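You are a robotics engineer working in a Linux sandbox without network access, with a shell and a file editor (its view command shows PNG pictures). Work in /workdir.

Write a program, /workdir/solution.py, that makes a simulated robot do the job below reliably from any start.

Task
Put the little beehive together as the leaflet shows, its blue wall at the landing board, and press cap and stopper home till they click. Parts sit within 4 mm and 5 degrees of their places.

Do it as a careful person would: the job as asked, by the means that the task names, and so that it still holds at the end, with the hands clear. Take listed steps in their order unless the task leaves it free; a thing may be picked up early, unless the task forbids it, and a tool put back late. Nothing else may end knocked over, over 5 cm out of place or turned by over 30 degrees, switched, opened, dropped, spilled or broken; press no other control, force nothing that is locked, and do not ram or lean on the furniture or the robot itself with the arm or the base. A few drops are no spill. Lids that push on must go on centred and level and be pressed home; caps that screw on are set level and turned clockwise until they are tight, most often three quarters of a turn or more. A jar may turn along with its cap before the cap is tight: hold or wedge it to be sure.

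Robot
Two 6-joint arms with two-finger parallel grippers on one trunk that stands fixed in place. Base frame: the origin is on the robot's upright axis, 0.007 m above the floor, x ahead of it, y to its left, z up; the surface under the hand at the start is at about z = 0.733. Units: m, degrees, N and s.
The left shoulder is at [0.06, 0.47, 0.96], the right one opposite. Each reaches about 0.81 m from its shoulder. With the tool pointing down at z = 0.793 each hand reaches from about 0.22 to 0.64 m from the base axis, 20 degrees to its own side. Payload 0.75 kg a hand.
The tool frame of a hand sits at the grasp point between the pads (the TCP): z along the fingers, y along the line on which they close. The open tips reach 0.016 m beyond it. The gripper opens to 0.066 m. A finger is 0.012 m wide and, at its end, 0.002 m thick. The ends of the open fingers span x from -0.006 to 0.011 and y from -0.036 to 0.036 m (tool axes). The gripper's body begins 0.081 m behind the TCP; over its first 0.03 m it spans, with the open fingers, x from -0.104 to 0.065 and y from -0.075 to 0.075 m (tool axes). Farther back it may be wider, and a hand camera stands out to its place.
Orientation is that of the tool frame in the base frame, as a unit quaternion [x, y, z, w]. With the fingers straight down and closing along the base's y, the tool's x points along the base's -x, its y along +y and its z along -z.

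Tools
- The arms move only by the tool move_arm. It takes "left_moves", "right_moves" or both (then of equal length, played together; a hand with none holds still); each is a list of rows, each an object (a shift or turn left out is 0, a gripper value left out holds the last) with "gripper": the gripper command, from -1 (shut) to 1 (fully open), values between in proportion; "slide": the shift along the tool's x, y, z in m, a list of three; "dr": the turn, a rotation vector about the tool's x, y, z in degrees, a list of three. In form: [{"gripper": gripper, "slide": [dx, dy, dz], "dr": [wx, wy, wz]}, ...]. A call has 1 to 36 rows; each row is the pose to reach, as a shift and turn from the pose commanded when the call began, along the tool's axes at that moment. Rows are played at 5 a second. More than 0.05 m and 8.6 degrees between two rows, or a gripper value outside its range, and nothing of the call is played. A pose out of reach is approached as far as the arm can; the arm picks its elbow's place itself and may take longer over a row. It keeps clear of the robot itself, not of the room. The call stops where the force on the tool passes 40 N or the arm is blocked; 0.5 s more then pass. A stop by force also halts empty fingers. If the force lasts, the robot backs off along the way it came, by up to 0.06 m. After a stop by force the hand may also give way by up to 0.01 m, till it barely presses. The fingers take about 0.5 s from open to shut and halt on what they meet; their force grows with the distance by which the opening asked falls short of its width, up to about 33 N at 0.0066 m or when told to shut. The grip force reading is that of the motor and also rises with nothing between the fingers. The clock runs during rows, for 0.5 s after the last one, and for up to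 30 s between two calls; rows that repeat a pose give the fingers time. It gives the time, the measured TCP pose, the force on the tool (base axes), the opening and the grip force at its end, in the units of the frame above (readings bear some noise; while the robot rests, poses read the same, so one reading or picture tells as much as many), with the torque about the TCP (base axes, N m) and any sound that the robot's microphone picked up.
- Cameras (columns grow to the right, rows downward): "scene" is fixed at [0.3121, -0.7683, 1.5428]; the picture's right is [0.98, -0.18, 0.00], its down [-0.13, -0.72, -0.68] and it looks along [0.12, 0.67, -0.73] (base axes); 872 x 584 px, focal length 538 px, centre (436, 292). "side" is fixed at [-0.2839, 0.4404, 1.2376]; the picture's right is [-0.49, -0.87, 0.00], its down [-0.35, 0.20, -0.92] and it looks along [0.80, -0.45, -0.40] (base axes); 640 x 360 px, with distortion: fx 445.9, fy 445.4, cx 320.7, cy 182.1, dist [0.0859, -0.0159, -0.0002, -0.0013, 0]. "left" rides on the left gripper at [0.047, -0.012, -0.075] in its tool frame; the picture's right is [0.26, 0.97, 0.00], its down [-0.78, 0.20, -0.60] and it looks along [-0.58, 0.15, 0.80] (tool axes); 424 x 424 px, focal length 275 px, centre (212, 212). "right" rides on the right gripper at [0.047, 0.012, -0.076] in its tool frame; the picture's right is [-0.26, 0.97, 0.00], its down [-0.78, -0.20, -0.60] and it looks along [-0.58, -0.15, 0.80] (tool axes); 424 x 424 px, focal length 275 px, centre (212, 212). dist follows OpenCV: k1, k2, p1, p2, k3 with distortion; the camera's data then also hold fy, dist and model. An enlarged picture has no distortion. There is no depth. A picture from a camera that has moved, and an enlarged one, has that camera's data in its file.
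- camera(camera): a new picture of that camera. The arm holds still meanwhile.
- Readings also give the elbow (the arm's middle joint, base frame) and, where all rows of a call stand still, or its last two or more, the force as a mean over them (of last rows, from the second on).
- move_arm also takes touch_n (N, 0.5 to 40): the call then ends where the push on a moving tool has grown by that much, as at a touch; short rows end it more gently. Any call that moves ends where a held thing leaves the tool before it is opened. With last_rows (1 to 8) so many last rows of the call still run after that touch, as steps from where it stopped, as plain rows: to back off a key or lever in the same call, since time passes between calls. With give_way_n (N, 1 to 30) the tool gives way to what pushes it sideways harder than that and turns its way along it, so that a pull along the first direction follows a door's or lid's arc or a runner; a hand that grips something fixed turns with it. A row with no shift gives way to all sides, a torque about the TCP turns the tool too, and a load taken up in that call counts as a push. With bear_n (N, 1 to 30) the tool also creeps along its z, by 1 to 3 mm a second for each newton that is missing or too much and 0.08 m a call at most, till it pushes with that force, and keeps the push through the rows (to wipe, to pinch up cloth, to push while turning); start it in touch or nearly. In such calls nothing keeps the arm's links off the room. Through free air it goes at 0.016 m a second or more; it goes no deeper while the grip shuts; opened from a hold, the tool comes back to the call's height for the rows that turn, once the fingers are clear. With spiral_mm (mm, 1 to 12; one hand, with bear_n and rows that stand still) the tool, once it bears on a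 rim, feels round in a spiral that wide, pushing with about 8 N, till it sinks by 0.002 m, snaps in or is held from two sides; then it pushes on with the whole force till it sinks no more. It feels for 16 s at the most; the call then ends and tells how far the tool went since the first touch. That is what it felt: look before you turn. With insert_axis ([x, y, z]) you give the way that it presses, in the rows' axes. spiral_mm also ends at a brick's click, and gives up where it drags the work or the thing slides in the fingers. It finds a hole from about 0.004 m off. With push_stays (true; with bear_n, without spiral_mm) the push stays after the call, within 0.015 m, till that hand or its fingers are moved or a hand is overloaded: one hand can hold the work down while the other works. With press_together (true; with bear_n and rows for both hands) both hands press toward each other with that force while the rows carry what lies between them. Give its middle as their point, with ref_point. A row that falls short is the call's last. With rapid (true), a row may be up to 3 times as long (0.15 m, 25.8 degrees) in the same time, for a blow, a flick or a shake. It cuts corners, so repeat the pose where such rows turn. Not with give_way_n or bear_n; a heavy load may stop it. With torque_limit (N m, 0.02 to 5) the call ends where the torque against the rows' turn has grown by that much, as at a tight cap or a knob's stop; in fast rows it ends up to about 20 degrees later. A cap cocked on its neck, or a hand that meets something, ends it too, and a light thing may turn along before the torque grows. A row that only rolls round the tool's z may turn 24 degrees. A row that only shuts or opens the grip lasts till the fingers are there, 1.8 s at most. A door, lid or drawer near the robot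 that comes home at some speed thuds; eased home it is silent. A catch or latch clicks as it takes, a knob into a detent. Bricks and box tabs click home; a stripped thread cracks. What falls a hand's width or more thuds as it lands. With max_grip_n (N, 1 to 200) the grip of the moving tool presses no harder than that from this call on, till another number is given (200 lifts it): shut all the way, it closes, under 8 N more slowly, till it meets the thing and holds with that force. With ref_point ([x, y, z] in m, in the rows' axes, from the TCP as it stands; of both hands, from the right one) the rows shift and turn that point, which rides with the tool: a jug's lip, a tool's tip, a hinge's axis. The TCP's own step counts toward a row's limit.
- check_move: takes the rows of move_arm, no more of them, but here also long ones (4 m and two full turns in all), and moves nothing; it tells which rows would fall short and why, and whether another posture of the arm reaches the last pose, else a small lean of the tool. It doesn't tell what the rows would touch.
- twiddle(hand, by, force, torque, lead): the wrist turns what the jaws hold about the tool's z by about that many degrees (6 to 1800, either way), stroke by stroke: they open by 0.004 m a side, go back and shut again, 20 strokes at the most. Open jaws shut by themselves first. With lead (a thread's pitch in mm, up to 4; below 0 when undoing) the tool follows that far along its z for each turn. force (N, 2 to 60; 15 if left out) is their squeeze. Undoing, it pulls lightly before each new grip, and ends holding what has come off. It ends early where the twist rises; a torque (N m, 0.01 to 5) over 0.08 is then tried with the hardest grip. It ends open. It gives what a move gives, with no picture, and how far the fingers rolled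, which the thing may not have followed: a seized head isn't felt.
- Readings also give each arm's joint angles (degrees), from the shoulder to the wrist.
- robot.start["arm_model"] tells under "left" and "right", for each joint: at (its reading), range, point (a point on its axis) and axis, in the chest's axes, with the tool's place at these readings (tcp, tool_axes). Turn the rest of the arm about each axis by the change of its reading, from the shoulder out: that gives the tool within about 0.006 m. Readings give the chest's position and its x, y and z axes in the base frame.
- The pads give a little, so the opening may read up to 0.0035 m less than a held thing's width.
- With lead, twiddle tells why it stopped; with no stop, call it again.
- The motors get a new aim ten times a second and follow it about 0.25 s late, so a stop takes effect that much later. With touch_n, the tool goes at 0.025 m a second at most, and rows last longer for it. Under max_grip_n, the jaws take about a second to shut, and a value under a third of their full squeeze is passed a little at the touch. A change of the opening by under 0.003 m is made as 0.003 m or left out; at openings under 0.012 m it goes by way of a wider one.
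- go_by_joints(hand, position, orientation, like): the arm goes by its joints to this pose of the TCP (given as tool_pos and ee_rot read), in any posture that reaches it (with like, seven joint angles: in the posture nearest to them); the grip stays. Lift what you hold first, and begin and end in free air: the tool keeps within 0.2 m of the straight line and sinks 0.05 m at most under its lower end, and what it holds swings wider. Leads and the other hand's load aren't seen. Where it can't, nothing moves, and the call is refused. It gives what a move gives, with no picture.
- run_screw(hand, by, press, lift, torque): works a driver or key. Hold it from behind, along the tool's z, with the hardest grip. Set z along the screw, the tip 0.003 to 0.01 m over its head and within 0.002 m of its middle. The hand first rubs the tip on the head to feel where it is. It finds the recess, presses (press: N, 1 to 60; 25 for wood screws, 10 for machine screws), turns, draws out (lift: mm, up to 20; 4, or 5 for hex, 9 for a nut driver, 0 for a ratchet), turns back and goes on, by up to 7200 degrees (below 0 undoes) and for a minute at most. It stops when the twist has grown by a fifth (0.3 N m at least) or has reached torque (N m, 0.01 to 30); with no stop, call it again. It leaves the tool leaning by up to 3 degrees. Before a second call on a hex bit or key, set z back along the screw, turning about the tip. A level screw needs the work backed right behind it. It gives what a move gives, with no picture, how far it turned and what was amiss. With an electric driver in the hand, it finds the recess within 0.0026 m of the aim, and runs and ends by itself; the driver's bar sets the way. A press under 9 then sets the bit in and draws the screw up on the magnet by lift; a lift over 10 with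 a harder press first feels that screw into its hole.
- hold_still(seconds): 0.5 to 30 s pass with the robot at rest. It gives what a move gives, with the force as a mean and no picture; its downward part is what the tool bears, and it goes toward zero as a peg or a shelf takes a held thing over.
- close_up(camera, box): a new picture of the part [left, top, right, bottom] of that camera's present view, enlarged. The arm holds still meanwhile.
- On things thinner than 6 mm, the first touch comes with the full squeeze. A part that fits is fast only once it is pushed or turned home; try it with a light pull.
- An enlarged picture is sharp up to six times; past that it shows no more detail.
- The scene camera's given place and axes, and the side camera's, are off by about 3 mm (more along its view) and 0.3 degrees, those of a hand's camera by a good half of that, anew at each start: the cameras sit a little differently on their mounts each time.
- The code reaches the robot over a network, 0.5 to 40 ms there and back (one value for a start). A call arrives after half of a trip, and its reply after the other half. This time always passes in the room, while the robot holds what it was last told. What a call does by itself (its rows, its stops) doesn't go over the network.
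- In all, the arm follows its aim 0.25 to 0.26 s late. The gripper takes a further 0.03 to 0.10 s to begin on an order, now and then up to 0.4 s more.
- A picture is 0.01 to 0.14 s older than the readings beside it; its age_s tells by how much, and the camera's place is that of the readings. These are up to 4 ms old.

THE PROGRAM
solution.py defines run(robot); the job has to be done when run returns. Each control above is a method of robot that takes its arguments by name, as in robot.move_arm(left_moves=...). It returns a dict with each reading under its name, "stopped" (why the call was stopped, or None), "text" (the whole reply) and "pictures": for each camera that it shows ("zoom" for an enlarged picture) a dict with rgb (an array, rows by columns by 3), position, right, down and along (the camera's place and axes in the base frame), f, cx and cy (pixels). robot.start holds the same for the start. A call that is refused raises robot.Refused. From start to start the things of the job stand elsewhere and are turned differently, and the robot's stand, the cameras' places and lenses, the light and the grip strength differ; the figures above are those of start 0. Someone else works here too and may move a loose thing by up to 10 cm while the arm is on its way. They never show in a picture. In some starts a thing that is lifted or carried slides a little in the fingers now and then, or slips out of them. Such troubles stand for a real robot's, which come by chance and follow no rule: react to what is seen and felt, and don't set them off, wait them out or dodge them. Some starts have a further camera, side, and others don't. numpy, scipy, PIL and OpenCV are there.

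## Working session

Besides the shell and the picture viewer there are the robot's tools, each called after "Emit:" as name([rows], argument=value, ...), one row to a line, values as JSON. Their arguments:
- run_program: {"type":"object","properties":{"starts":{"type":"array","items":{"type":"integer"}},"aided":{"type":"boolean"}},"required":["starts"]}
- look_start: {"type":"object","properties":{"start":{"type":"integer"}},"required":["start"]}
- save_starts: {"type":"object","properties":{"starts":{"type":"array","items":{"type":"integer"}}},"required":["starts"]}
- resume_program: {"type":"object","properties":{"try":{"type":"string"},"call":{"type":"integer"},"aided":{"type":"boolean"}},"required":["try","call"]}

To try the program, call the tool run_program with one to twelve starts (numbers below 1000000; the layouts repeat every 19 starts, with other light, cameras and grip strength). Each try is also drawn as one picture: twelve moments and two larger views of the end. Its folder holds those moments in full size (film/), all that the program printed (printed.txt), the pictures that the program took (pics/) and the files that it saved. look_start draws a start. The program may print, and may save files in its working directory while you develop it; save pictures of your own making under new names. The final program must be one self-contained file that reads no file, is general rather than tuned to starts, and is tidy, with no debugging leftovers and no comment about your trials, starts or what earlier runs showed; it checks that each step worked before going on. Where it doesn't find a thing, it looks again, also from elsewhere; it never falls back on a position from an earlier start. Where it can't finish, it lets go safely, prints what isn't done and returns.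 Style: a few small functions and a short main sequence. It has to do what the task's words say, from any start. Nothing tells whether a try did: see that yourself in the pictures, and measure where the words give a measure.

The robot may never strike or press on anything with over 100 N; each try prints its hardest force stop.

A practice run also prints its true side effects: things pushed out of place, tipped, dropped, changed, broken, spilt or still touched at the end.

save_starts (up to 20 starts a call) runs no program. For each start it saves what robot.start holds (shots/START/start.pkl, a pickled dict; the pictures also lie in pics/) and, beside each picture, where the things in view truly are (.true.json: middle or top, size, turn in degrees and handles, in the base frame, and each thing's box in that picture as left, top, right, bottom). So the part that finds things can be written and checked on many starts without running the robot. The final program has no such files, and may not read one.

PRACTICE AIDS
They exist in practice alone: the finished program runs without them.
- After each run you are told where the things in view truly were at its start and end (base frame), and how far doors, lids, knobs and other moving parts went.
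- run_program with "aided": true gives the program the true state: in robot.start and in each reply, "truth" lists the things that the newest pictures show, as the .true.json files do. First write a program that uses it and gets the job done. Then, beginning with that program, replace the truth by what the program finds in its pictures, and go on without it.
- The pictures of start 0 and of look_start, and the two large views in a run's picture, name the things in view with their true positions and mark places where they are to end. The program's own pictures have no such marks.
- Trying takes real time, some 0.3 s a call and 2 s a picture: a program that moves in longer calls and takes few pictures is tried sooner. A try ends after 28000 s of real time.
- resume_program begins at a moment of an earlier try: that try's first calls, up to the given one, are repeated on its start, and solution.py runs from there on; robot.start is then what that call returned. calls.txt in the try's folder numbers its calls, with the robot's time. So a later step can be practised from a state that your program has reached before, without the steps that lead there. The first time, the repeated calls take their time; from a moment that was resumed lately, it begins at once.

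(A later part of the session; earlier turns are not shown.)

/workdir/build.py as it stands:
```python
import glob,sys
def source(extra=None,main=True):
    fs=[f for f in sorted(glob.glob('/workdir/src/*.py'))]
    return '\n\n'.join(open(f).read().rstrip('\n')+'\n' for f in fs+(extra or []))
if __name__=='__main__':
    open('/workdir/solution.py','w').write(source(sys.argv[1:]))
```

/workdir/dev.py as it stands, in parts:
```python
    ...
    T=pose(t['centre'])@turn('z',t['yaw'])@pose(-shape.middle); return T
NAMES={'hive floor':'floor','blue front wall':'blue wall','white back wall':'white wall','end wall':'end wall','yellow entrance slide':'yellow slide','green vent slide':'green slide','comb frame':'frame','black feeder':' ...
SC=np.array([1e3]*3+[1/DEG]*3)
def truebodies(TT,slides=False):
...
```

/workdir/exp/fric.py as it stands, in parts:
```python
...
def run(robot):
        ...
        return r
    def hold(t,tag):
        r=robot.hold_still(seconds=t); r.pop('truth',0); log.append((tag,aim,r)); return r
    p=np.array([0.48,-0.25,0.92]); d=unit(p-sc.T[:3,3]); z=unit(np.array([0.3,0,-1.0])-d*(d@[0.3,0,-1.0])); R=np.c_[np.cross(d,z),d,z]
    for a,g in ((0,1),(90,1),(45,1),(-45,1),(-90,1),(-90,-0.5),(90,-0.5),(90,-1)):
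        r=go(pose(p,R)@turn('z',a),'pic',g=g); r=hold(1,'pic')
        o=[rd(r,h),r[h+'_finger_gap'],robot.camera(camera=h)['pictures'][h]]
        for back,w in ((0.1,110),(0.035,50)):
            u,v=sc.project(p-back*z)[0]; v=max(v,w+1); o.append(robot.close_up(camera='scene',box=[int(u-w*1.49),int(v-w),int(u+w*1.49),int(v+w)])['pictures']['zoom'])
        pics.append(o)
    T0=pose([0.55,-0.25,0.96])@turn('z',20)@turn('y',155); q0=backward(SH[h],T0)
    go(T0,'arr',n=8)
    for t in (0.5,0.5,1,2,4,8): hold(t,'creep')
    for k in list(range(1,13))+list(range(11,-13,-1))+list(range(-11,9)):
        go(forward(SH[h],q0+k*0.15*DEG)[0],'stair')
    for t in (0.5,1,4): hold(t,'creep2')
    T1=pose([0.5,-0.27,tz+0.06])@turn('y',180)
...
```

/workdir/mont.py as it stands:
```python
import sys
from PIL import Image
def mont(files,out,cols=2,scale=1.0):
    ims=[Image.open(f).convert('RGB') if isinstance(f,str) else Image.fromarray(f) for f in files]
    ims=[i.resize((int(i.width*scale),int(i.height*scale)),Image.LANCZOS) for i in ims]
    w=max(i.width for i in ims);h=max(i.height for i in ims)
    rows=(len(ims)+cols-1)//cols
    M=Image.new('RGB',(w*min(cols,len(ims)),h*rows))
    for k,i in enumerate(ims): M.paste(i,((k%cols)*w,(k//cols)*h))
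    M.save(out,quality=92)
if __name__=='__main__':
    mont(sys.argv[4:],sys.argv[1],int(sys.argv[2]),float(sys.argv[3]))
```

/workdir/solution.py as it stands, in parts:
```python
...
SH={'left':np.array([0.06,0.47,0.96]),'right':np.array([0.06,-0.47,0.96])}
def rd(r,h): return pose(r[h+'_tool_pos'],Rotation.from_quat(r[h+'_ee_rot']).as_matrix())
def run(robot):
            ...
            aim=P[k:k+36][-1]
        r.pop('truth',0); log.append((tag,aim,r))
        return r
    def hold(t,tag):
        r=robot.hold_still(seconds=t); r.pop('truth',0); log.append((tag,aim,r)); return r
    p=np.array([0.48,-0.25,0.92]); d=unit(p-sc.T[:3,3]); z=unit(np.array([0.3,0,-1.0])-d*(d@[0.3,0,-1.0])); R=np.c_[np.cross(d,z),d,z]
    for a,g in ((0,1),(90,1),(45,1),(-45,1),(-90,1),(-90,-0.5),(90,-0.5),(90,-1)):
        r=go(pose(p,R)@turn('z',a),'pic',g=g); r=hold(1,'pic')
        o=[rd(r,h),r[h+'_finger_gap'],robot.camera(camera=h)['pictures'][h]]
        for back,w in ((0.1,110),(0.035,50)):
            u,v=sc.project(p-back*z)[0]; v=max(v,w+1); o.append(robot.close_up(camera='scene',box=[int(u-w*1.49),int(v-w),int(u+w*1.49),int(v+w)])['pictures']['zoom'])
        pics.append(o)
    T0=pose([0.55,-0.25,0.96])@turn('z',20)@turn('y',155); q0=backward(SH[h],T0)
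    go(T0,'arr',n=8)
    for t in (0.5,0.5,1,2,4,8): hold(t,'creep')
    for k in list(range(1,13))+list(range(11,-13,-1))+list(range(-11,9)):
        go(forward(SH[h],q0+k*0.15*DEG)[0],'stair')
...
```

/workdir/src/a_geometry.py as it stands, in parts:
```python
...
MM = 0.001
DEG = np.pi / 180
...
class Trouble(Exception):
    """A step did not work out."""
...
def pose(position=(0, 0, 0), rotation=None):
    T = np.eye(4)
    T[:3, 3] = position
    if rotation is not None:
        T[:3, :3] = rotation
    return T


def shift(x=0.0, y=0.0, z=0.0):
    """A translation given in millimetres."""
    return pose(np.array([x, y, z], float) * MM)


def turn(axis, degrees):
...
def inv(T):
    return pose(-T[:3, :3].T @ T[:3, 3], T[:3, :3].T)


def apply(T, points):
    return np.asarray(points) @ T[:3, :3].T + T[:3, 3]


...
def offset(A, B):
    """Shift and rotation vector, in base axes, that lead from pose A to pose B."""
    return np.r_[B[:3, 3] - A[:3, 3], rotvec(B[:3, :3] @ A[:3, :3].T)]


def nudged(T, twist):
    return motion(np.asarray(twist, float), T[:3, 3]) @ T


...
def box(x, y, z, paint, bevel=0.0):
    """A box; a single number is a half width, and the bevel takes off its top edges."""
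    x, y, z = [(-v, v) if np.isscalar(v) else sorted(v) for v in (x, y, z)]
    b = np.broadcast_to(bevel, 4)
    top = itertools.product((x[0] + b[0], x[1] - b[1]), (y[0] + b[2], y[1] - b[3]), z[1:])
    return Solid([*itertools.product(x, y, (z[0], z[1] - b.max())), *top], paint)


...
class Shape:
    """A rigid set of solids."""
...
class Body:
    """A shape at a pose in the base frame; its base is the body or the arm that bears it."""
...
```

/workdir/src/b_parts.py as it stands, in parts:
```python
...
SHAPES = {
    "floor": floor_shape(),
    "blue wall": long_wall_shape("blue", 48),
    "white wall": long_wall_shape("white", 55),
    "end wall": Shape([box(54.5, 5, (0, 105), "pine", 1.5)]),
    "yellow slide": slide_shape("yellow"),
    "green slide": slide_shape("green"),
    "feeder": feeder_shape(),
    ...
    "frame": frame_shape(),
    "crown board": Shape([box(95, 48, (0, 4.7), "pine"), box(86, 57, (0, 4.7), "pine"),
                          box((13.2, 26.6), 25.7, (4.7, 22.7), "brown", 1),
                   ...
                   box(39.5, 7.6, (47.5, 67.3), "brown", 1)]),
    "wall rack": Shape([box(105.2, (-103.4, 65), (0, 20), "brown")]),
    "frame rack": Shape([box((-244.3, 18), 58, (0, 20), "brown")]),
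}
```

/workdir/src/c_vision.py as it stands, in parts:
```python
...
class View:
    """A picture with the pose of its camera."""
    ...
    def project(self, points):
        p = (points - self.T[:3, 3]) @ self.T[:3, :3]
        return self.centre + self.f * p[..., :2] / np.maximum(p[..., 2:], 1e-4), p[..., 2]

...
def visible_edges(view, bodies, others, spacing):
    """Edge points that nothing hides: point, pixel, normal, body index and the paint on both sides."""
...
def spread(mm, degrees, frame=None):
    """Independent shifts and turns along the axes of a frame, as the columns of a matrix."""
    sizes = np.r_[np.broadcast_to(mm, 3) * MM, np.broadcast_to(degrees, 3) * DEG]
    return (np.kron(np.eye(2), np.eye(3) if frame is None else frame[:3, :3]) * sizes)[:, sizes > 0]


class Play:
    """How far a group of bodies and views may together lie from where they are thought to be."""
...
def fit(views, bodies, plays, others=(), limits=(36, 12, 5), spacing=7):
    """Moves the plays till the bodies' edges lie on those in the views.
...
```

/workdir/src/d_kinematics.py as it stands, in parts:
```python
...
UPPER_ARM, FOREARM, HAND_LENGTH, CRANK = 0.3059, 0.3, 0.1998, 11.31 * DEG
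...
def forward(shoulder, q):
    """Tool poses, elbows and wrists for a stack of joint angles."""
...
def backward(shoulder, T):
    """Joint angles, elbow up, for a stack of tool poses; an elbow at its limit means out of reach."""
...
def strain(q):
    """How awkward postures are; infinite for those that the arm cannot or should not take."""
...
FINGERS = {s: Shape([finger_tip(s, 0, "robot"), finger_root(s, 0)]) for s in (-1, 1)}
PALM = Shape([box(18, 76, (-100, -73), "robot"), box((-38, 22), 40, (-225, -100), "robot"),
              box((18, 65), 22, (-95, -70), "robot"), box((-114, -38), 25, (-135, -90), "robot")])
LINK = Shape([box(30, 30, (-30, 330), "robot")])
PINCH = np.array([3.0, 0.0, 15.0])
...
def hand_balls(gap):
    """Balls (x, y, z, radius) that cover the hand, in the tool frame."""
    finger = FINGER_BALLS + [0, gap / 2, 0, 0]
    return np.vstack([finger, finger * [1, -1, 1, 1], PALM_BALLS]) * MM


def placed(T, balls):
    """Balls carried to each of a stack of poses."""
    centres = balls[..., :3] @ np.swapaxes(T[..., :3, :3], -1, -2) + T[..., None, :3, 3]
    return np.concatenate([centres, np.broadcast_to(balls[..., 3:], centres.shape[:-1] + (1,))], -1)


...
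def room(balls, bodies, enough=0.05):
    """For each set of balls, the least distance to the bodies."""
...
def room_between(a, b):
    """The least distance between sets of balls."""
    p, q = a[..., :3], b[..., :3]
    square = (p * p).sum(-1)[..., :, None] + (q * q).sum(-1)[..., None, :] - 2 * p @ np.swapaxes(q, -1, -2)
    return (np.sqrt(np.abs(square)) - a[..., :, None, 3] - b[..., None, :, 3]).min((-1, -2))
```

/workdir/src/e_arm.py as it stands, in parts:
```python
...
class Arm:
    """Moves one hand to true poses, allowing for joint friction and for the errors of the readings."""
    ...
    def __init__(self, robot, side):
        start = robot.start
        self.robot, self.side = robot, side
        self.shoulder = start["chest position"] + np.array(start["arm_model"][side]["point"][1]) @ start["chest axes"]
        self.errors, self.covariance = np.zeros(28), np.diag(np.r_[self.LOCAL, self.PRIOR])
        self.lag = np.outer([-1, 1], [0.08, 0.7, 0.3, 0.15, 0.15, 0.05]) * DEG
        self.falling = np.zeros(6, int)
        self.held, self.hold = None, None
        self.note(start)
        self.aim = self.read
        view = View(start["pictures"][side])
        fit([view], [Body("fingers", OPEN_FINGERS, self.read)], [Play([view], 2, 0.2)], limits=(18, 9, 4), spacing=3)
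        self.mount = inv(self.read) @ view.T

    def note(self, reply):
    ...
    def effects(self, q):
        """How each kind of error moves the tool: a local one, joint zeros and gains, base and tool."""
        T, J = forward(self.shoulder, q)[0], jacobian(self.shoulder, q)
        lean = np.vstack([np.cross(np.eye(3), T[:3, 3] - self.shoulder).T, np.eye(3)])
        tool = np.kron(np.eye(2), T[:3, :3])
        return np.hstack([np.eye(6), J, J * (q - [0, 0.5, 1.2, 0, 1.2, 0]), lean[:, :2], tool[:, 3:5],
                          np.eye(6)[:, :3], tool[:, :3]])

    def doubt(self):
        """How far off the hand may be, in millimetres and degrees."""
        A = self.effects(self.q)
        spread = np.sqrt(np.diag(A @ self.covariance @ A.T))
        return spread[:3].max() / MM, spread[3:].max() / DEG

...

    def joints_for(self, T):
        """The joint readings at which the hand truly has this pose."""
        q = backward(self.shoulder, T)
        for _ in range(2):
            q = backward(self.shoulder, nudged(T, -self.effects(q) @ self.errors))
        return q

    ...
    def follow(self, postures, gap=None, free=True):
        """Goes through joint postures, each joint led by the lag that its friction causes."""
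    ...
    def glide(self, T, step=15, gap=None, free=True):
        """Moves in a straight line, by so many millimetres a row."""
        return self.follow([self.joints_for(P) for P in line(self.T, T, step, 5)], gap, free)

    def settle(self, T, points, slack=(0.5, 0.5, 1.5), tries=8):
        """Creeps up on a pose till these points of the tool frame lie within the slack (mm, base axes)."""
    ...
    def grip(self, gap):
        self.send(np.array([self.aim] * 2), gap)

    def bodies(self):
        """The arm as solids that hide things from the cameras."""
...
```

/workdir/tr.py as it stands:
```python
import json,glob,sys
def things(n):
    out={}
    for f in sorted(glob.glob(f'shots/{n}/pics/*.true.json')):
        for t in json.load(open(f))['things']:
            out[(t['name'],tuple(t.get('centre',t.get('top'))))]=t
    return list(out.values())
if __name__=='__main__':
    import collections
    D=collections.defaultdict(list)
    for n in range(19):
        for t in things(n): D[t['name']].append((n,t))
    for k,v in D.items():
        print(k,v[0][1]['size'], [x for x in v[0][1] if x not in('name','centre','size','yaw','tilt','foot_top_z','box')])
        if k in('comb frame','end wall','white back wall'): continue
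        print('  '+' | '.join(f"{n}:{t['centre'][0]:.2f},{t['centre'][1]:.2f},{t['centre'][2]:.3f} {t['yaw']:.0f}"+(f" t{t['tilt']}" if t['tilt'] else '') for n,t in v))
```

View /workdir/v/a.jpg

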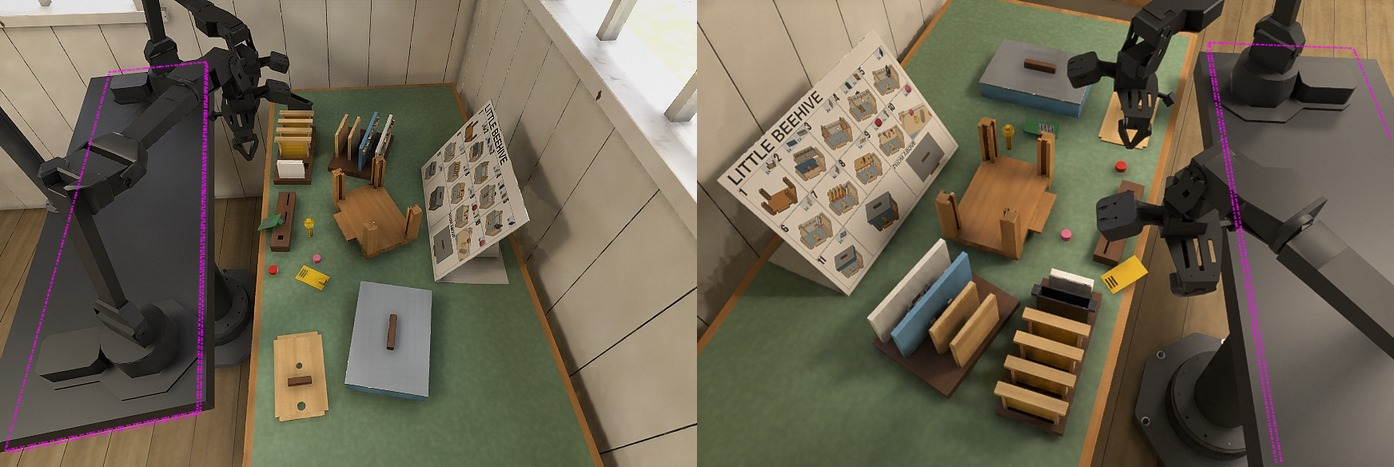

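```bash
cd /workdir && python3 - <<'E'
s=open('src/e_arm.py').read()
a=s.index('    def doubt(self):'); b=s.index('    def joints_for')
s=s[:a]+'''    def play(self, riders):
        """The play of the hand's pose, for the views and bodies that ride on it."""
        self.covariance[:6, :6] += np.diag(self.LOCAL) / 2
        A = self.effects(self.q)
        return Play(riders, np.linalg.cholesky(A @ self.covariance @ A.T), self.T[:3, 3])

    def learn(self, play):
        """Takes in where the pictures have put that play."""
        A, before = self.effects(self.q), play.basis @ play.basis.T
        gain = self.covariance @ A.T @ np.linalg.inv(before)
        self.errors += gain @ (offset(self.read, nudged(self.T, play.basis @ play.amount)) - A @ self.errors)
        self.covariance -= gain @ (before - play.doubt) @ gain.T
        self.T = nudged(self.read, A @ self.errors)
        if self.held:
            self.hold = inv(self.T) @ self.held.T

'''+s[b:]
s=s.replace("[Play([view], 2, 0.2)]","[Play([view], spread(2, 0.2))]")
s=s.replace('''        self.mount = inv(self.read) @ view.T
''','''        self.lens, self.mount = view, inv(self.read) @ view.T
''')
open('src/e_arm.py','w').write(s)
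E
cat > src/f_bench.py <<'E'
# ---------------------------------------------------------------- what stands where

TRUNK = Body("trunk", Shape([box((-220, 185), 625, (700, 835), "robot")]), np.eye(4))
TABLE = Shape([box((0, 1200), 1200, (-150, 0), "mat")])


class Bench:
    """The robot, its cameras and all that is known of the things on the table."""

    def __init__(self, robot):
        self.robot, self.side = robot, "scene"
        self.arms = [Arm(robot, "left"), Arm(robot, "right")]
        self.lens = View(robot.start["pictures"]["scene"])
        self.table = Body("table", TABLE, shift(z=742))
        self.bodies = []

    def named(self, name):
        return [body for body in self.bodies if body.name == name]

    def other(self, arm):
        return self.arms[arm is self.arms[0]]

    def resting(self, *left_out):
        return [body for body in self.bodies if body.base not in self.arms and body not in left_out]

    def obstacles(self, *left_out):
        return [TRUNK, self.table, *self.resting(*left_out)]

    def group(self, base):
        return [base, *(body for body in self.bodies if body.base is base)]

    def shoot(self, owner, points=None):
        """A new picture by an arm's camera or by the fixed one, enlarged to the points if any are given."""
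        lens = owner.lens
        if owner is not self:
            lens.T = owner.T @ owner.mount
        if points is None:
            return View(self.robot.camera(camera=owner.side)["pictures"][owner.side], lens.T)
        pixels = np.clip(lens.project(points)[0], 0, lens.size)
        half = lens.size / 2 * np.clip(((np.ptp(pixels, axis=0) + 30) / lens.size).max(), 0.17, 0.95)
        middle = np.clip((pixels.min(0) + pixels.max(0)) / 2, half, lens.size - half)
        frame = [int(round(v)) for v in (*(middle - half), *(middle + half))]
        return View(self.robot.close_up(camera=owner.side, box=frame)["pictures"]["zoom"], lens.T)

    def leeway(self, body, scale=1.0):
        """The play of a body on what bears it."""
        if body.base in self.arms:
            hand = body.base.T
            return Play([body], spread((2, 0.7, 2), (3, 3, 1), hand) * scale, apply(hand, PINCH * MM))
        if body.base:
            return Play([body], spread(0.7, 0.7) * scale)
        if body.T[2, 2] < 0.99:
            return Play([body], spread((2, 2, 1), 2) * scale, body.middle)
        return Play(self.group(body), spread((1.2, 1.2, 0.4), (0, 0, 0.06 / body.shape.radius)) * scale)

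    def look(self, owners, part, points=None, scale=1.0):
        """Sets hands and bodies right by new pictures, enlarged on the part or the points; gives their support."""
        points = apply(part.T, part.shape.corners) if points is None else points
        limbs = {arm: arm.bodies() for arm in self.arms}
        robot = sum(limbs.values(), [])
        hidden = lambda shown: robot + [body for body in self.bodies if body not in shown]
        views, plays, still = [], {}, self.resting()
        for owner in owners:
            if owner is self:
                new = [self.shoot(self, points)]
                plays[owner] = Play(new, spread(2, 0.15), points.mean(0))
            else:
                new = [self.shoot(owner), self.shoot(owner, points)]
                plays[owner] = owner.play(new + limbs[owner] + self.group(owner)[1:])
            rough = np.abs(plays[owner].basis[3:]).max() > DEG
            fit(new[:1], still, [plays[owner]], hidden(still), (70, 36, 14, 6) if rough else (16, 6))
            views += new
        grounds = {body: self.leeway(body) for body in still if not body.base and body is not part}
        if grounds:
            fit(views, still, list(grounds.values()), hidden(still), (8,), 9)
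        own = self.leeway(part, scale)
        fit(views, own.members, [own], hidden(own.members), (40 * scale, 30, 12))
        support = fit(views, self.bodies, [own, *plays.values(), *grounds.values()], robot, (8, 5))
        for owner, play in plays.items():
            if owner is not self:
                owner.learn(play)
        return support
E
cat > src/g_ways.py <<'E'
# ---------------------------------------------------------------- ways through free air

def joint_way(arm, start, end):
    """Postures from one to another, a row apart, easing in and out."""
    T = forward(arm.shoulder, np.linspace(start, end, 7))[0]
    rows = int(6 * max(max(mm / 28, degrees / 5.5) for mm, degrees in map(apart, T, T[1:]))) + 2
    share = np.cumsum(np.minimum(np.minimum(np.arange(rows), np.arange(rows)[::-1]) + 1, 3))
    return start + np.outer(share / share[-1], end - start)


def clearance(bench, arm, postures, gap=None, left_out=()):
    """The room that an arm and its load have at each posture."""
    balls = arm.balls(postures, gap)
    return np.minimum(room(balls, bench.obstacles(*left_out)), room_between(balls, bench.other(arm).balls()))


def travel(bench, arm, T, gap=None):
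    """Takes a hand to a pose by a way that keeps clear of everything."""
    start, end = backward(arm.shoulder, np.array([arm.T, T]))
    widest = max(arm.gap, gap or 0)
    at_ends = clearance(bench, arm, np.array([start, end]), widest)

    def clear(a, b):
        postures = np.linspace(a, b, 2 * len(joint_way(arm, a, b)))
        gone = np.linalg.norm(forward(arm.shoulder, postures)[0][:, None, :3, 3] - [arm.T[:3, 3], T[:3, 3]], axis=2)
        needed = np.minimum((at_ends - 2 * MM + 0.12 * gone).min(1), 22 * MM)
        return (clearance(bench, arm, postures, widest) > needed).all()

    def stations(q, P):
        tucked = [np.r_[q[0], np.array([pitch, 80 - pitch / 2, 0, 80]) * DEG, q[5]] for pitch in (10, -20)]
        near = [shift(z=50) @ P, P @ shift(z=-60), shift(z=130) @ P, shift(z=80) @ P @ shift(z=-80), shift(z=-60) @ P]
        return [q, *(v for v in backward(arm.shoulder, np.array(near)) if np.isfinite(strain(v))), *tucked]

    outs = [q for q in stations(start, arm.T) if q is start or clear(start, q)]
    ins = [q for q in stations(end, T) if q is end or clear(q, end)]
    length = lambda via: np.linalg.norm(np.diff([start, *via, end], axis=0)[:, :5], axis=1).sum()
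    for a, b in sorted(itertools.product(outs, ins), key=length):
        if clear(a, b):
            for q in [a] * (a is not start) + [b] * (b is not end) + [end]:
                arm.follow(joint_way(arm, arm.q, arm.joints_for(forward(arm.shoulder, q)[0])), gap)
            return
    raise Trouble(f"the {arm.side} arm has no free way")


def park(bench, arm):
    """Folds an arm out of the way, over its own side of the table."""
    posture = np.array([-20 * np.sign(arm.shoulder[1]), -20, 85, 0, 85, 0]) * DEG
    if np.abs(arm.q - posture).max() > 10 * DEG:
        travel(bench, arm, forward(arm.shoulder, posture)[0])
E
cat > exp/devkit.py <<'E'
import pickle,time,os,sys,traceback
np.set_printoptions(precision=1,suppress=True,linewidth=220)
SC=np.array([1e3]*3+[1/DEG]*3)
_T0=time.time()
def log(*a):
    with open('log.txt','a') as f: print(f'[{PX.n if PX else 0} {time.time()-_T0:.0f}]',*a,file=f)
PX=None
class Proxy:
    def __init__(s,r,n=0): s.r=r; s.start=r.start; s.Refused=r.Refused; s.n=n; s.last=r.start
    def __getattr__(s,k):
        if k.startswith('__'): raise AttributeError(k)
        def f(**kw):
            s.n+=1; o=getattr(s.r,k)(**kw)
            if 'clock' in o: s.last=o
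            extra=[l for l in o['text'].split('\n') if l and not l.startswith(('clock','left_','right_','chest','left joints','right joints'))]
            if extra and k not in('camera','close_up'): log(k,extra)
            return o
        return f
NAMES={'hive floor':'floor','blue front wall':'blue wall','white back wall':'white wall','end wall':'end wall','yellow entrance slide':'yellow slide','green vent slide':'green slide','comb frame':'frame','black feeder':'feeder','sugar slab':'slab','crown board':'crown board','queen cage':'cage','hive roof':'roof'}
def from_truth(bench,TT):
    B=[]
    for t in TT:
        n=NAMES[t['name']]; S=SHAPES[n]
        B.append(Body(n,S,pose(t['centre'])@turn('z',t['yaw'])@turn('x',-90 if t['tilt']==90 else t['tilt'])@pose(-S.middle)))
    g=lambda n:[b for b in B if b.name==n][0]
    wr=Body('wall rack',SHAPES['wall rack'],g('blue wall').T@shift(z=-6)); fr=Body('frame rack',SHAPES['frame rack'],g('slab').T@shift(z=-6))
    bench.table.T=shift(z=g('floor').T[2,3]/MM)
    for b in B:
        if 'wall' in b.name: b.base=wr
        if b.name in('frame','slab','feeder') and b.T[2,3]>bench.table.T[2,3]+0.003: b.base=fr
    bench.bodies=B+[wr,fr]
def overlay(view,bodies,others=(),k=1,spacing=4):
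    im=cv2.resize(view.rgb,None,fx=k,fy=k,interpolation=cv2.INTER_CUBIC)
    px=visible_edges(view,bodies,others,spacing)[1]
    for p in (px+0.5)*k-0.5: cv2.circle(im,(int(p[0]*16),int(p[1]*16)),8,(255,0,255),-1,cv2.LINE_AA,4)
    return im
_shoot,_look=Bench.shoot,Bench.look
SHOTS=[]
def shoot_(s,*a,**k):
    v=_shoot(s,*a,**k); SHOTS.append(v); return v
def slim(v): return dict(rgb=cv2.imencode('.png',v.rgb)[1],T=v.T,f=v.f,c=v.centre)
def look_(s,owners,part,*a,**k):
    SHOTS.clear(); b4={o:o.T for o in s.arms}; P={b:b.T for b in s.bodies}; t=time.process_time()
    sup=_look(s,owners,part,*a,**k)
    log('look',part.name,'%.2f/%d'%sup[part],'moved',offset(P[part],part.T)*SC,*[f'{o.side} {offset(b4[o],o.T)*SC}' for o in s.arms if o in owners],'all %.2f'%(sum(a*n for a,n in sup.values())/max(1,sum(n for a,n in sup.values()))),'cpu %.1f'%(time.process_time()-t))
    rb=[b for arm in s.arms for b in arm.bodies()]
    pickle.dump(dict(views=[slim(v) for v in SHOTS],bodies=[(b.name,b.T,P[b]) for b in s.bodies],part=s.bodies.index(part),robot=[(b.name,b.T) for b in rb],truth=PX.last.get('truth')),open(f'look{PX.n:04d}.pkl','wb'))
    return sup
Bench.shoot,Bench.look=shoot_,look_
_settle=Arm.settle
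def settle_(s,T,*a,**k):
    n=PX.n; r=_settle(s,T,*a,**k); log('settle',s.side,PX.n-n,'calls miss %.2f'%r,offset(s.T,T)*SC); return r
Arm.settle=settle_
class _P(pickle.Pickler):
    def persistent_id(s,o):
        if isinstance(o,Proxy): return 'robot'
        if isinstance(o,Shape): return next((k for k,v in {**SHAPES,'TABLE':TABLE}.items() if v is o))
        if isinstance(o,type) and globals().get(o.__name__) is o: return 'class '+o.__name__
class _U(pickle.Unpickler):
    def persistent_load(s,k): return PX if k=='robot' else globals()[k[6:]] if k.startswith('class ') else {**SHAPES,'TABLE':TABLE}[k]
def snap(bench,tag=''):
    log('SNAP',tag,'call',PX.n,'clock',PX.last['clock']); _P(open(f'snap{PX.n:04d}.pkl','wb')).dump((PX.n,bench))
def begin(robot,resume=None):
    global PX
    PX=Proxy(robot)
    if resume:
        PX.n,bench=_U(open(resume,'rb')).load(); return bench
    return Bench(PX)
def state(arm,tag,T=None): log(tag,arm.side,'gap %.1f'%arm.gap,'F',arm.force,'grip',PX.last[arm.side+'_grasp_force'],'' if T is None else offset(arm.T,T)*SC)
E
cat > exp/obl.py <<'E'
def run(robot):
    bench=begin(robot); from_truth(bench,robot.start['truth']); L,R=bench.arms
    park(bench,R)
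    W=bench.named('white wall')[0]; rack=bench.named('wall rack')[0]
    for p,a in (((0.45,0.2,0.97),-30),((0.52,0.25,0.95),-60)):
        travel(bench,L,pose(p)@turn('z',a)@turn('y',165)); bench.look([L],W)
    for name,thetas in (('white wall',(20,30,40,45,50)),('blue wall',(35,40,45))):
        W=bench.named(name)[0]; opts=[]
        for th in thetas:
            e=2.0; t=th*DEG; d=(10*np.sin(t)+e)/np.cos(t); w=10*np.cos(t)+d*np.sin(t)
            cy,cz=-5+w/2*np.cos(t),105-d+w/2*np.sin(t)
            for x in (-80,-70,-35,0,35):
                for psi in range(-40,41,10):
                    for flip in (0,180):
                        G=shift(x,cy,cz)@turn('x',th)@turn('y',180+psi)@turn('z',flip)@shift(-3,0,-16.5)
                        q=backward(L.shoulder,(W.T@G)[None])
                        if q[0,2]<22*DEG or abs(q[0,5])>170*DEG: continue
                        c=room(L.balls(q,w+8),bench.obstacles(W))[0]
                        if c>2*MM: opts.append((abs(x)/30+abs(psi)/10,th,x,psi,flip,w,c,G))
            if opts: break
        if not opts: log('no grasp',name); continue
        o=min(opts,key=lambda o:o[0]); G,w=o[-1],o[5]; log(name,o[:-1])
        travel(bench,L,shift(z=25)@W.T@G@shift(z=-25),w+10); bench.look([L],W)
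        L.glide(shift(z=12)@W.T@G@shift(z=-3)); bench.look([L],W)
        L.glide(W.T@G,5); L.settle(W.T@G,[PINCH*MM],(0.6,0.6,0.6)); snap(bench,name)
        pts=apply(W.T,W.shape.corners); bench.shoot(bench,pts)
        L.grip(w-4); state(L,'gripped',W.T@G); bench.shoot(bench,pts)
        T=L.T
        for z in (6,12,18,26,40):
            L.glide(shift(z=z)@T,3,free=False); state(L,f'up {z}',shift(z=z)@T)
            if z>10: bench.shoot(bench,pts)
        L.grip(0); state(L,'shut'); bench.shoot(bench,pts)
        PX.camera(camera='scene'); log([(t['centre'],t['tilt']) for t in PX.last['truth'] if name[:4] in t['name']])
        if L.gap>5: return
        L.glide(shift(z=30)@L.T@shift(z=-60))
E
python3 build.py exp/devkit.py exp/obl.py
```

```text
(no output)
```

Emit:
run_program(starts=[14,6], aided=true)

```text
start 14: the program crashed; ended at 5 s after 4 calls; force stops 0; side effects: none; picture: runs/008_start14/film.png
truly, at the start (base frame, m): hive floor middle [0.691, -0.15, 0.81], turned 179.0 degrees; blue front wall middle [0.732, 0.138, 0.801], turned -89.0 degrees; white back wall middle [0.782, 0.139, 0.801], turned -89.0 degrees; end wall middle [0.686, 0.138, 0.801], turned -89.0 degrees; end wall middle [0.644, 0.137, 0.801], turned -89.0 degrees; yellow entrance slide middle [0.575, -0.33, 0.745], turned 131.0 degrees; green vent slide middle [0.509, -0.107, 0.751], turned -100.0 degrees; comb frame middle [0.55, 0.292, 0.791], turned -102.0 degrees; comb frame middle [0.542, 0.249, 0.791], turned -102.0 degrees; comb frame middle [0.533, 0.206, 0.791], turned -102.0 degrees; comb frame middle [0.524, 0.163, 0.791], turned -102.0 degrees; black feeder middle [0.515, 0.117, 0.791], turned -102.0 degrees; sugar slab middle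 [0.506, 0.072, 0.786], turned -102.0 degrees; crown board middle [0.492, -0.545, 0.754], turned 98.0 degrees; queen cage middle [0.498, -0.199, 0.777], turned 1.0 degrees; hive roof middle [0.718, -0.456, 0.776], turned -96.0 degrees
truly, at the end (base frame, m): hive floor middle [0.691, -0.15, 0.81], turned 179.0 degrees; blue front wall middle [0.732, 0.138, 0.801], turned -89.0 degrees; white back wall middle [0.782, 0.139, 0.801], turned -89.0 degrees; end wall middle [0.686, 0.138, 0.801], turned -89.0 degrees; end wall middle [0.644, 0.137, 0.801], turned -89.0 degrees; yellow entrance slide middle [0.575, -0.33, 0.745], turned 131.0 degrees; green vent slide middle [0.509, -0.107, 0.751], turned -100.0 degrees; comb frame middle [0.55, 0.292, 0.791], turned -102.0 degrees; comb frame middle [0.542, 0.249, 0.791], turned -102.0 degrees; comb frame middle [0.533, 0.206, 0.791], turned -102.0 degrees; comb frame middle [0.524, 0.163, 0.791], turned -102.0 degrees; black feeder middle [0.515, 0.117, 0.791], turned -102.0 degrees; sugar slab middle [0.506, 0.072, 0.786], turned -102.0 degrees; crown board middle [0.492, -0.545, 0.754], turned 98.0 degrees; queen cage middle [0.498, -0.199, 0.777], turned 1.0 degrees; hive roof middle [0.718, -0.456, 0.776], turned -96.0 degrees
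Traceback (most recent call last):
  File "solution.py", line 928, in run
    travel(bench,L,pose(p)@turn('z',a)@turn('y',165)); bench.look([L],W)
                                                       ~~~~~~~~~~^^^^^^^
  File "solution.py", line 895, in look_
    sup=_look(s,owners,part,*a,**k)
  File "solution.py", line 793, in look
    fit(views, own.members, [own], hidden(own.members), (40 * scale, 30, 12))
    ~~~^^^^^^^^^^^^^^^^^^^^^^^^^^^^^^^^^^^^^^^^^^^^^^^^^^^^^^^^^^^^^^^^^^^^^^
  File "solution.py", line 425, in fit
    amounts, doubt, borne = best_amounts(*evidence, current, 6 * limit if limit > 8 else 0)
                            ~~~~~~~~~~~~^^^^^^^^^^^^^^^^^^^^^^^^^^^^^^^^^^^^^^^^^^^^^^^^^^^
  File "solution.py", line 401, in best_amounts
    trials = np.random.default_rng(0).normal(size=(draws, n)) * size
             ~~~~~~~~~~~~~~~~~~~~~~~~~~~~~~~^^^^^^^^^^^^^^^^^
  File "numpy/random/_generator.pyx", line 1290, in numpy.random._generator.Generator.normal
  File "numpy/random/_common.pyx", line 655, in numpy.random._common.cont
TypeError: 'float' object cannot be interpreted as an integer

start 6: the program crashed; ended at 6 s after 4 calls; force stops 0; side effects: none; picture: runs/008_start6/film.png
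truly, at the start (base frame, m): hive floor middle [0.581, -0.172, 0.809], turned -14.0 degrees; blue front wall middle [0.649, 0.095, 0.8], turned -121.0 degrees; white back wall middle [0.692, 0.069, 0.8], turned -121.0 degrees; end wall middle [0.61, 0.119, 0.8], turned -121.0 degrees; end wall middle [0.574, 0.141, 0.8], turned -121.0 degrees; yellow entrance slide middle [0.331, -0.064, 0.745], turned 154.0 degrees; green vent slide middle [0.43, -0.068, 0.76], turned -95.0 degrees; comb frame middle [0.454, 0.29, 0.79], turned -105.0 degrees; comb frame middle [0.443, 0.248, 0.79], turned -105.0 degrees; comb frame middle [0.432, 0.205, 0.79], turned -105.0 degrees; comb frame middle [0.42, 0.163, 0.79], turned -105.0 degrees; black feeder middle [0.409, 0.117, 0.79], turned -105.0 degrees; sugar slab middle [0.397, 0.073, 0.785], turned -105.0 degrees; crown board middle [0.316, -0.466, 0.753], turned -105.0 degrees; queen cage middle [0.302, -0.189, 0.776], turned -14.0 degrees; hive roof middle [0.51, -0.503, 0.775], turned -94.0 degrees
truly, at the end (base frame, m): hive floor middle [0.581, -0.172, 0.809], turned -14.0 degrees; blue front wall middle [0.649, 0.095, 0.8], turned -121.0 degrees; white back wall middle [0.692, 0.069, 0.8], turned -121.0 degrees; end wall middle [0.61, 0.119, 0.8], turned -121.0 degrees; end wall middle [0.574, 0.141, 0.8], turned -121.0 degrees; yellow entrance slide middle [0.331, -0.064, 0.745], turned 154.0 degrees; green vent slide middle [0.43, -0.068, 0.76], turned -95.0 degrees; comb frame middle [0.454, 0.29, 0.79], turned -105.0 degrees; comb frame middle [0.443, 0.248, 0.79], turned -105.0 degrees; comb frame middle [0.432, 0.205, 0.79], turned -105.0 degrees; comb frame middle [0.42, 0.163, 0.79], turned -105.0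 degrees; black feeder middle [0.409, 0.117, 0.79], turned -105.0 degrees; sugar slab middle [0.397, 0.073, 0.785], turned -105.0 degrees; crown board middle [0.316, -0.466, 0.753], turned -105.0 degrees; queen cage middle [0.302, -0.189, 0.776], turned -14.0 degrees; hive roof middle [0.51, -0.503, 0.775], turned -94.0 degrees
Traceback (most recent call last):
  File "solution.py", line 928, in run
    travel(bench,L,pose(p)@turn('z',a)@turn('y',165)); bench.look([L],W)
                                                       ~~~~~~~~~~^^^^^^^
  File "solution.py", line 895, in look_
    sup=_look(s,owners,part,*a,**k)
  File "solution.py", line 793, in look
    fit(views, own.members, [own], hidden(own.members), (40 * scale, 30, 12))
    ~~~^^^^^^^^^^^^^^^^^^^^^^^^^^^^^^^^^^^^^^^^^^^^^^^^^^^^^^^^^^^^^^^^^^^^^^
  File "solution.py", line 425, in fit
    amounts, doubt, borne = best_amounts(*evidence, current, 6 * limit if limit > 8 else 0)
                            ~~~~~~~~~~~~^^^^^^^^^^^^^^^^^^^^^^^^^^^^^^^^^^^^^^^^^^^^^^^^^^^
  File "solution.py", line 401, in best_amounts
    trials = np.random.default_rng(0).normal(size=(draws, n)) * size
             ~~~~~~~~~~~~~~~~~~~~~~~~~~~~~~~^^^^^^^^^^^^^^^^^
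  File "numpy/random/_generator.pyx", line 1290, in numpy.random._generator.Generator.normal
  File "numpy/random/_common.pyx", line 655, in numpy.random._common.cont
TypeError: 'float' object cannot be interpreted as an integer
```

```bash
cd /workdir && sed -i 's/(40 \* scale, 30, 12)/(int(40 * scale), 30, 12)/' src/f_bench.py && cat > mock.py <<'E'
"""kinematic stand-in for the robot: python3 mock.py START [real-look]  (runs solution.py in /tmp/mock)"""
import sys,os,pickle,numpy as np
from scipy.spatial.transform import Rotation
from tr import things
class Mock:
    class Refused(Exception): pass
    def __init__(s,n,G):
        s.G=G; s.start=pickle.load(open(f'/workdir/shots/{n}/start.pkl','rb')); s.start['truth']=things(n); s.st={k:v for k,v in s.start.items() if k!='pictures'}
        s.aim={h:G['pose'](s.st[h+'_tool_pos'],Rotation.from_quat(s.st[h+'_ee_rot']).as_matrix()) for h in('left','right')}; s.width={'left':0,'right':0}
    def reply(s,**k): return {**s.st,'stopped':None,'text':'',**k}
    def move_arm(s,**k):
        G=s.G
        for h in('left','right'):
            rows=k.get(h+'_moves')
            if not rows: continue
            assert len(rows)<=36; A=P=s.aim[h]
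            for r in rows:
                N=A@G['pose'](r.get('slide',(0,0,0)),Rotation.from_rotvec(r.get('dr',(0,0,0)),degrees=True).as_matrix()); d=G['apart'](P,N); assert d[0]<=50 and d[1]<=8.6,d; P=N
                if 'gripper' in r: s.st[h+'_finger_gap']=max(0.033*(1+r['gripper']),s.width[h])
            s.aim[h]=P; s.st[h+'_tool_pos']=P[:3,3].copy(); s.st[h+'_ee_rot']=Rotation.from_matrix(P[:3,:3]).as_quat(); s.st['clock']+=0.5+0.2*len(rows)
        return s.reply(text='click' if os.environ.get('CLICK') else '')
    def hold_still(s,seconds): return s.reply()
    def camera(s,camera): return s.reply(pictures={camera:s.start['pictures'][camera]})
    def close_up(s,camera,box):
        h,w=s.start['pictures'][camera]['rgb'].shape[:2]; assert 0<=box[0]<box[2]<=w and 0<=box[1]<box[3]<=h,box
        return dict(stopped=None,text='',pictures={'zoom':s.start['pictures'][camera]})
if __name__=='__main__':
    G={'__name__':'sol'}; exec(compile(open('solution.py').read(),'solution.py','exec'),G)
    r=Mock(int(sys.argv[1]),G); d=f'/tmp/mock{sys.argv[1]}'; os.makedirs(d,exist_ok=True); os.chdir(d); os.system('rm -f *')
    if len(sys.argv)<3: G['fit']=lambda v,b,*a,**k:{x:(0.5,200) for x in b}
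    G['run'](r); print(open('log.txt').read()[-3000:])
E
cat > lk.py <<'E'
"""python3 lk.py RUNDIR [call numbers...] : overlays of looks"""
from dev import *
import os
def load(f):
    d=pickle.load(open(f,'rb')); V=[]
    for v in d['views']: V.append(View(dict(rgb=cv2.imdecode(v['rgb'],1),f=v['f'],cx=v['c'][0]+.5,cy=v['c'][1]+.5,right=0,down=0,along=0),v['T']))
    B=[Body(n,SHAPES[n],T) for n,T,_ in d['bodies']]; R=[]; k=0
    for n,T in d['robot']:
        R.append(Body(n,FINGERS[(-1,1)[k%2]] if n=='finger' else PALM if n=='palm' else LINK,T)); k+=n=='finger'
    return V,B,R,d
if __name__=='__main__':
    ims=[]
    for a in sys.argv[2:]:
        n,_,which=a.partition(':')
        V,B,R,d=load(f'{glob.glob("runs/"+sys.argv[1])[0]}/look{int(n):04d}.pkl')
        for k,v in enumerate(V):
            if which and str(k) not in which: continue
            im=overlay(v,B,R,spacing=4)
            if im.shape[1]>500: im=cv2.resize(im[:,144:728],(424,424),interpolation=cv2.INTER_AREA)
            ims.append(im)
    if os.path.exists('v/a.jpg'): os.remove('v/a.jpg')
    mont(ims,'v/a.jpg',3 if len(ims)>4 else 2,float(os.environ.get('K',1)))
E
python3 build.py exp/devkit.py exp/obl.py; python3 mock.py 14 1 2>&1 | tail -5;  for n in 14 6 5; do python3 mock.py $n | grep -E "wall \(|no grasp"; done
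```

```text
[23 1] up 26 left gap 9.6 F [-0.3  0.6 -0.5] grip 0.1 [-0.  0.  0. -0.  0.  0.]
[25 1] up 40 left gap 9.6 F [-0.3  0.6 -0.5] grip 0.1 [-0.  0. -0. -0.  0.  0.]
[27 1] shut left gap 0.0 F [-0.3  0.6 -0.5] grip 0.1 
[29 1] [([0.732, 0.138, 0.801], 0)]

[7 0] no grasp white wall
[7 0] blue wall (3.166666666666667, 35, -35, -20, 0, np.float64(13.608160964033978), np.float64(0.002426543616368723))
[7 0] no grasp white wall
[7 0] blue wall (0.0, 35, 0, 0, 0, np.float64(13.608160964033978), np.float64(0.004826873455694188))
[7 0] no grasp white wall
[7 0] blue wall (0.0, 35, 0, 0, 0, np.float64(13.608160964033978), np.float64(0.004871490454015529))
```

```bash
cd /workdir && sed -i "s/(20,30,40,45,50)/(20,30,34,38,42,45,50)/; s/w+8)/w+5)/; s/c>2\*MM/c>0.5*MM/; s/w+10)/w+6)/" exp/obl.py && python3 build.py exp/devkit.py exp/obl.py; for n in 14 6 5 15; do python3 mock.py $n | grep -E "wall \(|no grasp"; done
```

```text
[7 0] no grasp white wall
[7 0] blue wall (3.166666666666667, 35, -35, -20, 0, np.float64(13.608160964033978), np.float64(0.0037543223543556672))
[7 0] no grasp white wall
[7 0] blue wall (0.0, 35, 0, 0, 0, np.float64(13.608160964033978), np.float64(0.005909787695603708))
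[7 0] no grasp white wall
[7 0] blue wall (0.0, 35, 0, 0, 0, np.float64(13.608160964033978), np.float64(0.005974641636561034))
[7 0] no grasp white wall
[7 0] blue wall (0.0, 40, 0, 0, 0, np.float64(14.732272155677347), np.float64(0.0012046110662848487))
```

```bash
cd /workdir && cat > t1.py <<'E'
from dev import *
sh=np.array([0.06,0.47,0.96])
for n in (14,6,5,15):
    B=truebodies(things(n)); W=[b for b in B if b.name=='white wall'][0]
    for th in (30,35,40,45,50,55,60):
        e=2.0; t=th*DEG; d=(10*np.sin(t)+e)/np.cos(t); w=10*np.cos(t)+d*np.sin(t)
        cy,cz=-5+w/2*np.cos(t),105-d+w/2*np.sin(t); out=[]
        for x in (-80,-70,-35,0,35):
            for psi in range(-60,61,5):
                G=shift(x,cy,cz)@turn('x',th)@turn('y',180+psi)@shift(-3,0,-16.5)
                T=W.T@G; r=np.linalg.norm(apply(T,[0,0,-HAND_LENGTH])-sh); bl=placed(T[None],hand_balls(w+5))
                out.append((r*1e3,x,psi,room(bl,[b for b in B if b is not W])[0]*1e3,room(bl,[b for b in B if b is not W and 'blue' not in b.name])[0]*1e3))
        print(n,th,np.array(min(out)))
E
python3 t1.py
```

```text
14 30 [644.06 -80.   -30.    12.32  50.  ]
14 35 [630.01 -80.   -30.     7.66  50.  ]
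14 40 [616.5  -80.   -25.     3.03  41.97]
14 45 [603.76 -80.   -25.    -2.14  37.13]
14 50 [592.27 -80.   -25.    -6.26  33.06]
14 55 [582.2  -80.   -25.   -10.58  30.19]
14 60 [573.52 -80.   -20.    -8.88  23.83]
6 30 [645.12 -35.     0.    12.19  29.44]
6 35 [628.2  -35.     0.     7.56  20.11]
6 40 [612.23 -35.     0.     2.75  11.06]
6 45 [597.41 -35.     0.    -2.11   2.81]
6 50 [583.96 -35.     0.    -6.56  -6.56]
6 55 [572.11 -35.     0.   -11.52 -10.87]
6 60 [562.07 -35.     0.   -14.31 -14.31]
5 30 [650.47 -35.     0.    12.12  29.43]
5 35 [633.6  -35.     0.     7.49  20.08]
5 40 [617.69 -35.     0.     2.68  11.01]
5 45 [602.93 -35.     0.    -2.2    2.72]
5 50 [589.56 -35.     0.    -6.55  -6.55]
5 55 [577.79 -35.     0.   -11.39 -10.86]
5 60 [567.84 -35.     0.   -14.43 -14.43]
15 30 [681.67   0.     0.    11.94  29.45]
15 35 [664.72   0.     0.     7.31  20.14]
15 40 [648.71   0.     0.     2.48  11.12]
15 45 [633.82   0.     0.    -2.46   2.75]
15 50 [620.28   0.     0.    -6.81  -6.81]
15 55 [608.29   0.     0.   -11.18 -11.18]
15 60 [598.07   0.     0.   -14.16 -14.16]
```

```bash
cd /workdir && python3 - <<'E'
s=open('exp/obl.py').read()
s=s.replace("(('white wall',(20,30,34,38,42,45,50)),('blue wall',(35,40,45)))","(('blue wall',(30,33,35,40,45)),('white wall',(42,44,46,48,50)))")
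s=s.replace('''        if L.gap>5: return
        L.glide(shift(z=30)@L.T@shift(z=-60))
''','''        if L.gap<5: return
        L.follow(np.linspace(L.q,L.q-np.array([0,12,0,0,0,0])*DEG,14)[1:])
        if name=='white wall': PX.camera(camera='left'); return
        L.follow(joint_way(L,L.q,np.array([15,50,50,0,40,L.q[5]/DEG])*DEG)); L.glide(shift(z=(0.85-L.T[2,3])/MM)@L.T); L.grip(66); L.glide(shift(z=100)@L.T); bench.bodies.remove(W)
''')
open('exp/obl.py','w').write(s)
E
python3 build.py exp/devkit.py exp/obl.py; python3 mock.py 6 | tail -3
```

```text
[28 0] shut left gap 0.0 F [ 0.2  0.5 -0.3] grip 0.0 
[30 0] [([0.649, 0.095, 0.8], 0)]
```

Emit:
run_program(starts=[6], aided=true)

```text
start 6: the program ran to its end; ended at 30 s after 37 calls; force stops 0; side effects: none; picture: runs/009_start6/film.png
truly, at the start (base frame, m): hive floor middle [0.581, -0.172, 0.809], turned -14.0 degrees; blue front wall middle [0.649, 0.095, 0.8], turned -121.0 degrees; white back wall middle [0.692, 0.069, 0.8], turned -121.0 degrees; end wall middle [0.61, 0.119, 0.8], turned -121.0 degrees; end wall middle [0.574, 0.141, 0.8], turned -121.0 degrees; yellow entrance slide middle [0.331, -0.064, 0.745], turned 154.0 degrees; green vent slide middle [0.43, -0.068, 0.76], turned -95.0 degrees; comb frame middle [0.454, 0.29, 0.79], turned -105.0 degrees; comb frame middle [0.443, 0.248, 0.79], turned -105.0 degrees; comb frame middle [0.432, 0.205, 0.79], turned -105.0 degrees; comb frame middle [0.42, 0.163, 0.79], turned -105.0 degrees; black feeder middle [0.409, 0.117, 0.79], turned -105.0 degrees; sugar slab middle [0.397, 0.073, 0.785], turned -105.0 degrees; crown board middle [0.316, -0.466, 0.753], turned -105.0 degrees; queen cage middle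 [0.302, -0.189, 0.776], turned -14.0 degrees; hive roof middle [0.51, -0.503, 0.775], turned -94.0 degrees
truly, at the end (base frame, m): hive floor middle [0.581, -0.172, 0.809], turned -14.0 degrees; blue front wall middle [0.655, 0.092, 0.8], turned -121.0 degrees; white back wall middle [0.692, 0.069, 0.8], turned -121.0 degrees; end wall middle [0.61, 0.119, 0.8], turned -121.0 degrees; end wall middle [0.574, 0.141, 0.8], turned -121.0 degrees; yellow entrance slide middle [0.331, -0.064, 0.745], turned 154.0 degrees; green vent slide middle [0.43, -0.068, 0.76], turned -95.0 degrees; comb frame middle [0.454, 0.29, 0.79], turned -105.0 degrees; comb frame middle [0.443, 0.248, 0.79], turned -105.0 degrees; comb frame middle [0.432, 0.205, 0.79], turned -105.0 degrees; comb frame middle [0.42, 0.163, 0.79], turned -105.0 degrees; black feeder middle [0.409, 0.117, 0.79], turned -105.0 degrees; sugar slab middle [0.397, 0.073, 0.785], turned -105.0 degrees; crown board middle [0.316, -0.466, 0.753], turned -105.0 degrees; queen cage middle [0.302, -0.189, 0.776], turned -14.0 degrees; hive roof middle [0.51, -0.503, 0.775], turned -94.0 degrees
```

```bash
cd /workdir && cat runs/009_start6/log.txt; ls runs/009_start6/pics | grep png | tr '\n' ' '
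```

```text
[4 4] look white wall 0.70/160 moved [ 0.6  0.3 -0.1 -0.1 -0.1  0.1] left [ 0.9  1.8 -0.1  0.7  0.1  0.4] all 0.58 cpu 0.3
[7 6] look white wall 0.68/161 moved [-0.2  0.2  0.2 -0.1 -0.1 -0. ] left [-0.3 -0.7 -0.9  0.2  0.2 -0. ] all 0.52 cpu 0.2
[7 6] blue wall (0.0, 30, 0, 0, 0, np.float64(12.701705922171765), np.float64(0.010436105798283753))
[10 8] look blue wall 0.46/230 moved [ 0.3  0.1  0.1 -0.  -0.1 -0.1] left [ 0.2 -1.4  2.5 -0.3 -0.2  0.2] all 0.53 cpu 0.2
[13 10] look blue wall 0.50/326 moved [ 0.2 -0.1  0.1  0.1 -0.1  0. ] left [-0.2 -0.2 -0.1 -0.   0.1  0. ] all 0.56 cpu 0.2
[22 15] settle left 8 calls miss 5.28 [-0.9 -1.  -2.9 -0.3 -0.5 -0.2]
[22 15] SNAP blue wall call 22 clock 20.9
[24 17] gripped left gap 8.6 F [-10.6   6.7  -0.2] grip 0.0 [-2.1 -1.  -8.3 -0.4 -0.2 -0.2]
[26 18] up 6 left gap 8.6 F [ 16.5 -10.5  -0.4] grip 0.1 [ -2.2   0.7 -10.7   0.4   0.7  -0.3]
[27 19] up 12 left gap 8.6 F [16.5 -9.8 -0.6] grip 0.0 [ 1.6 -0.9 -0.  -0.2 -0.6 -0.2]
[29 20] up 18 left gap 8.6 F [ 2.2 -2.1  2.4] grip 0.3 [ -2.5   1.6 -13.2   0.6   0.9  -0.2]
[31 21] up 26 left gap 8.6 F [-13.6   7.9  -1.5] grip 0.0 [ 2.7 -2.1  1.8 -0.6 -1.1 -0.3]
[33 22] up 40 left gap 8.6 F [-7.6  5.   0.1] grip 0.1 [ -1.5  -0.1 -10.7   0.3   0.4  -0.3]
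[35 23] shut left gap 0.0 F [15.4 -9.2 -0.9] grip 26.0 
[37 24] [([0.655, 0.092, 0.8], 9)]
000_left.png 000_right.png 000_scene.png 000_side.png 004_left.png 005_zoom.png 007_left.png 008_zoom.png 011_left.png 012_zoom.png 014_left.png 015_zoom.png 026_zoom.png 029_zoom.png 032_zoom.png 034_zoom.png 036_zoom.png 039_zoom.png 041_zoom.png 042_scene.png 
```

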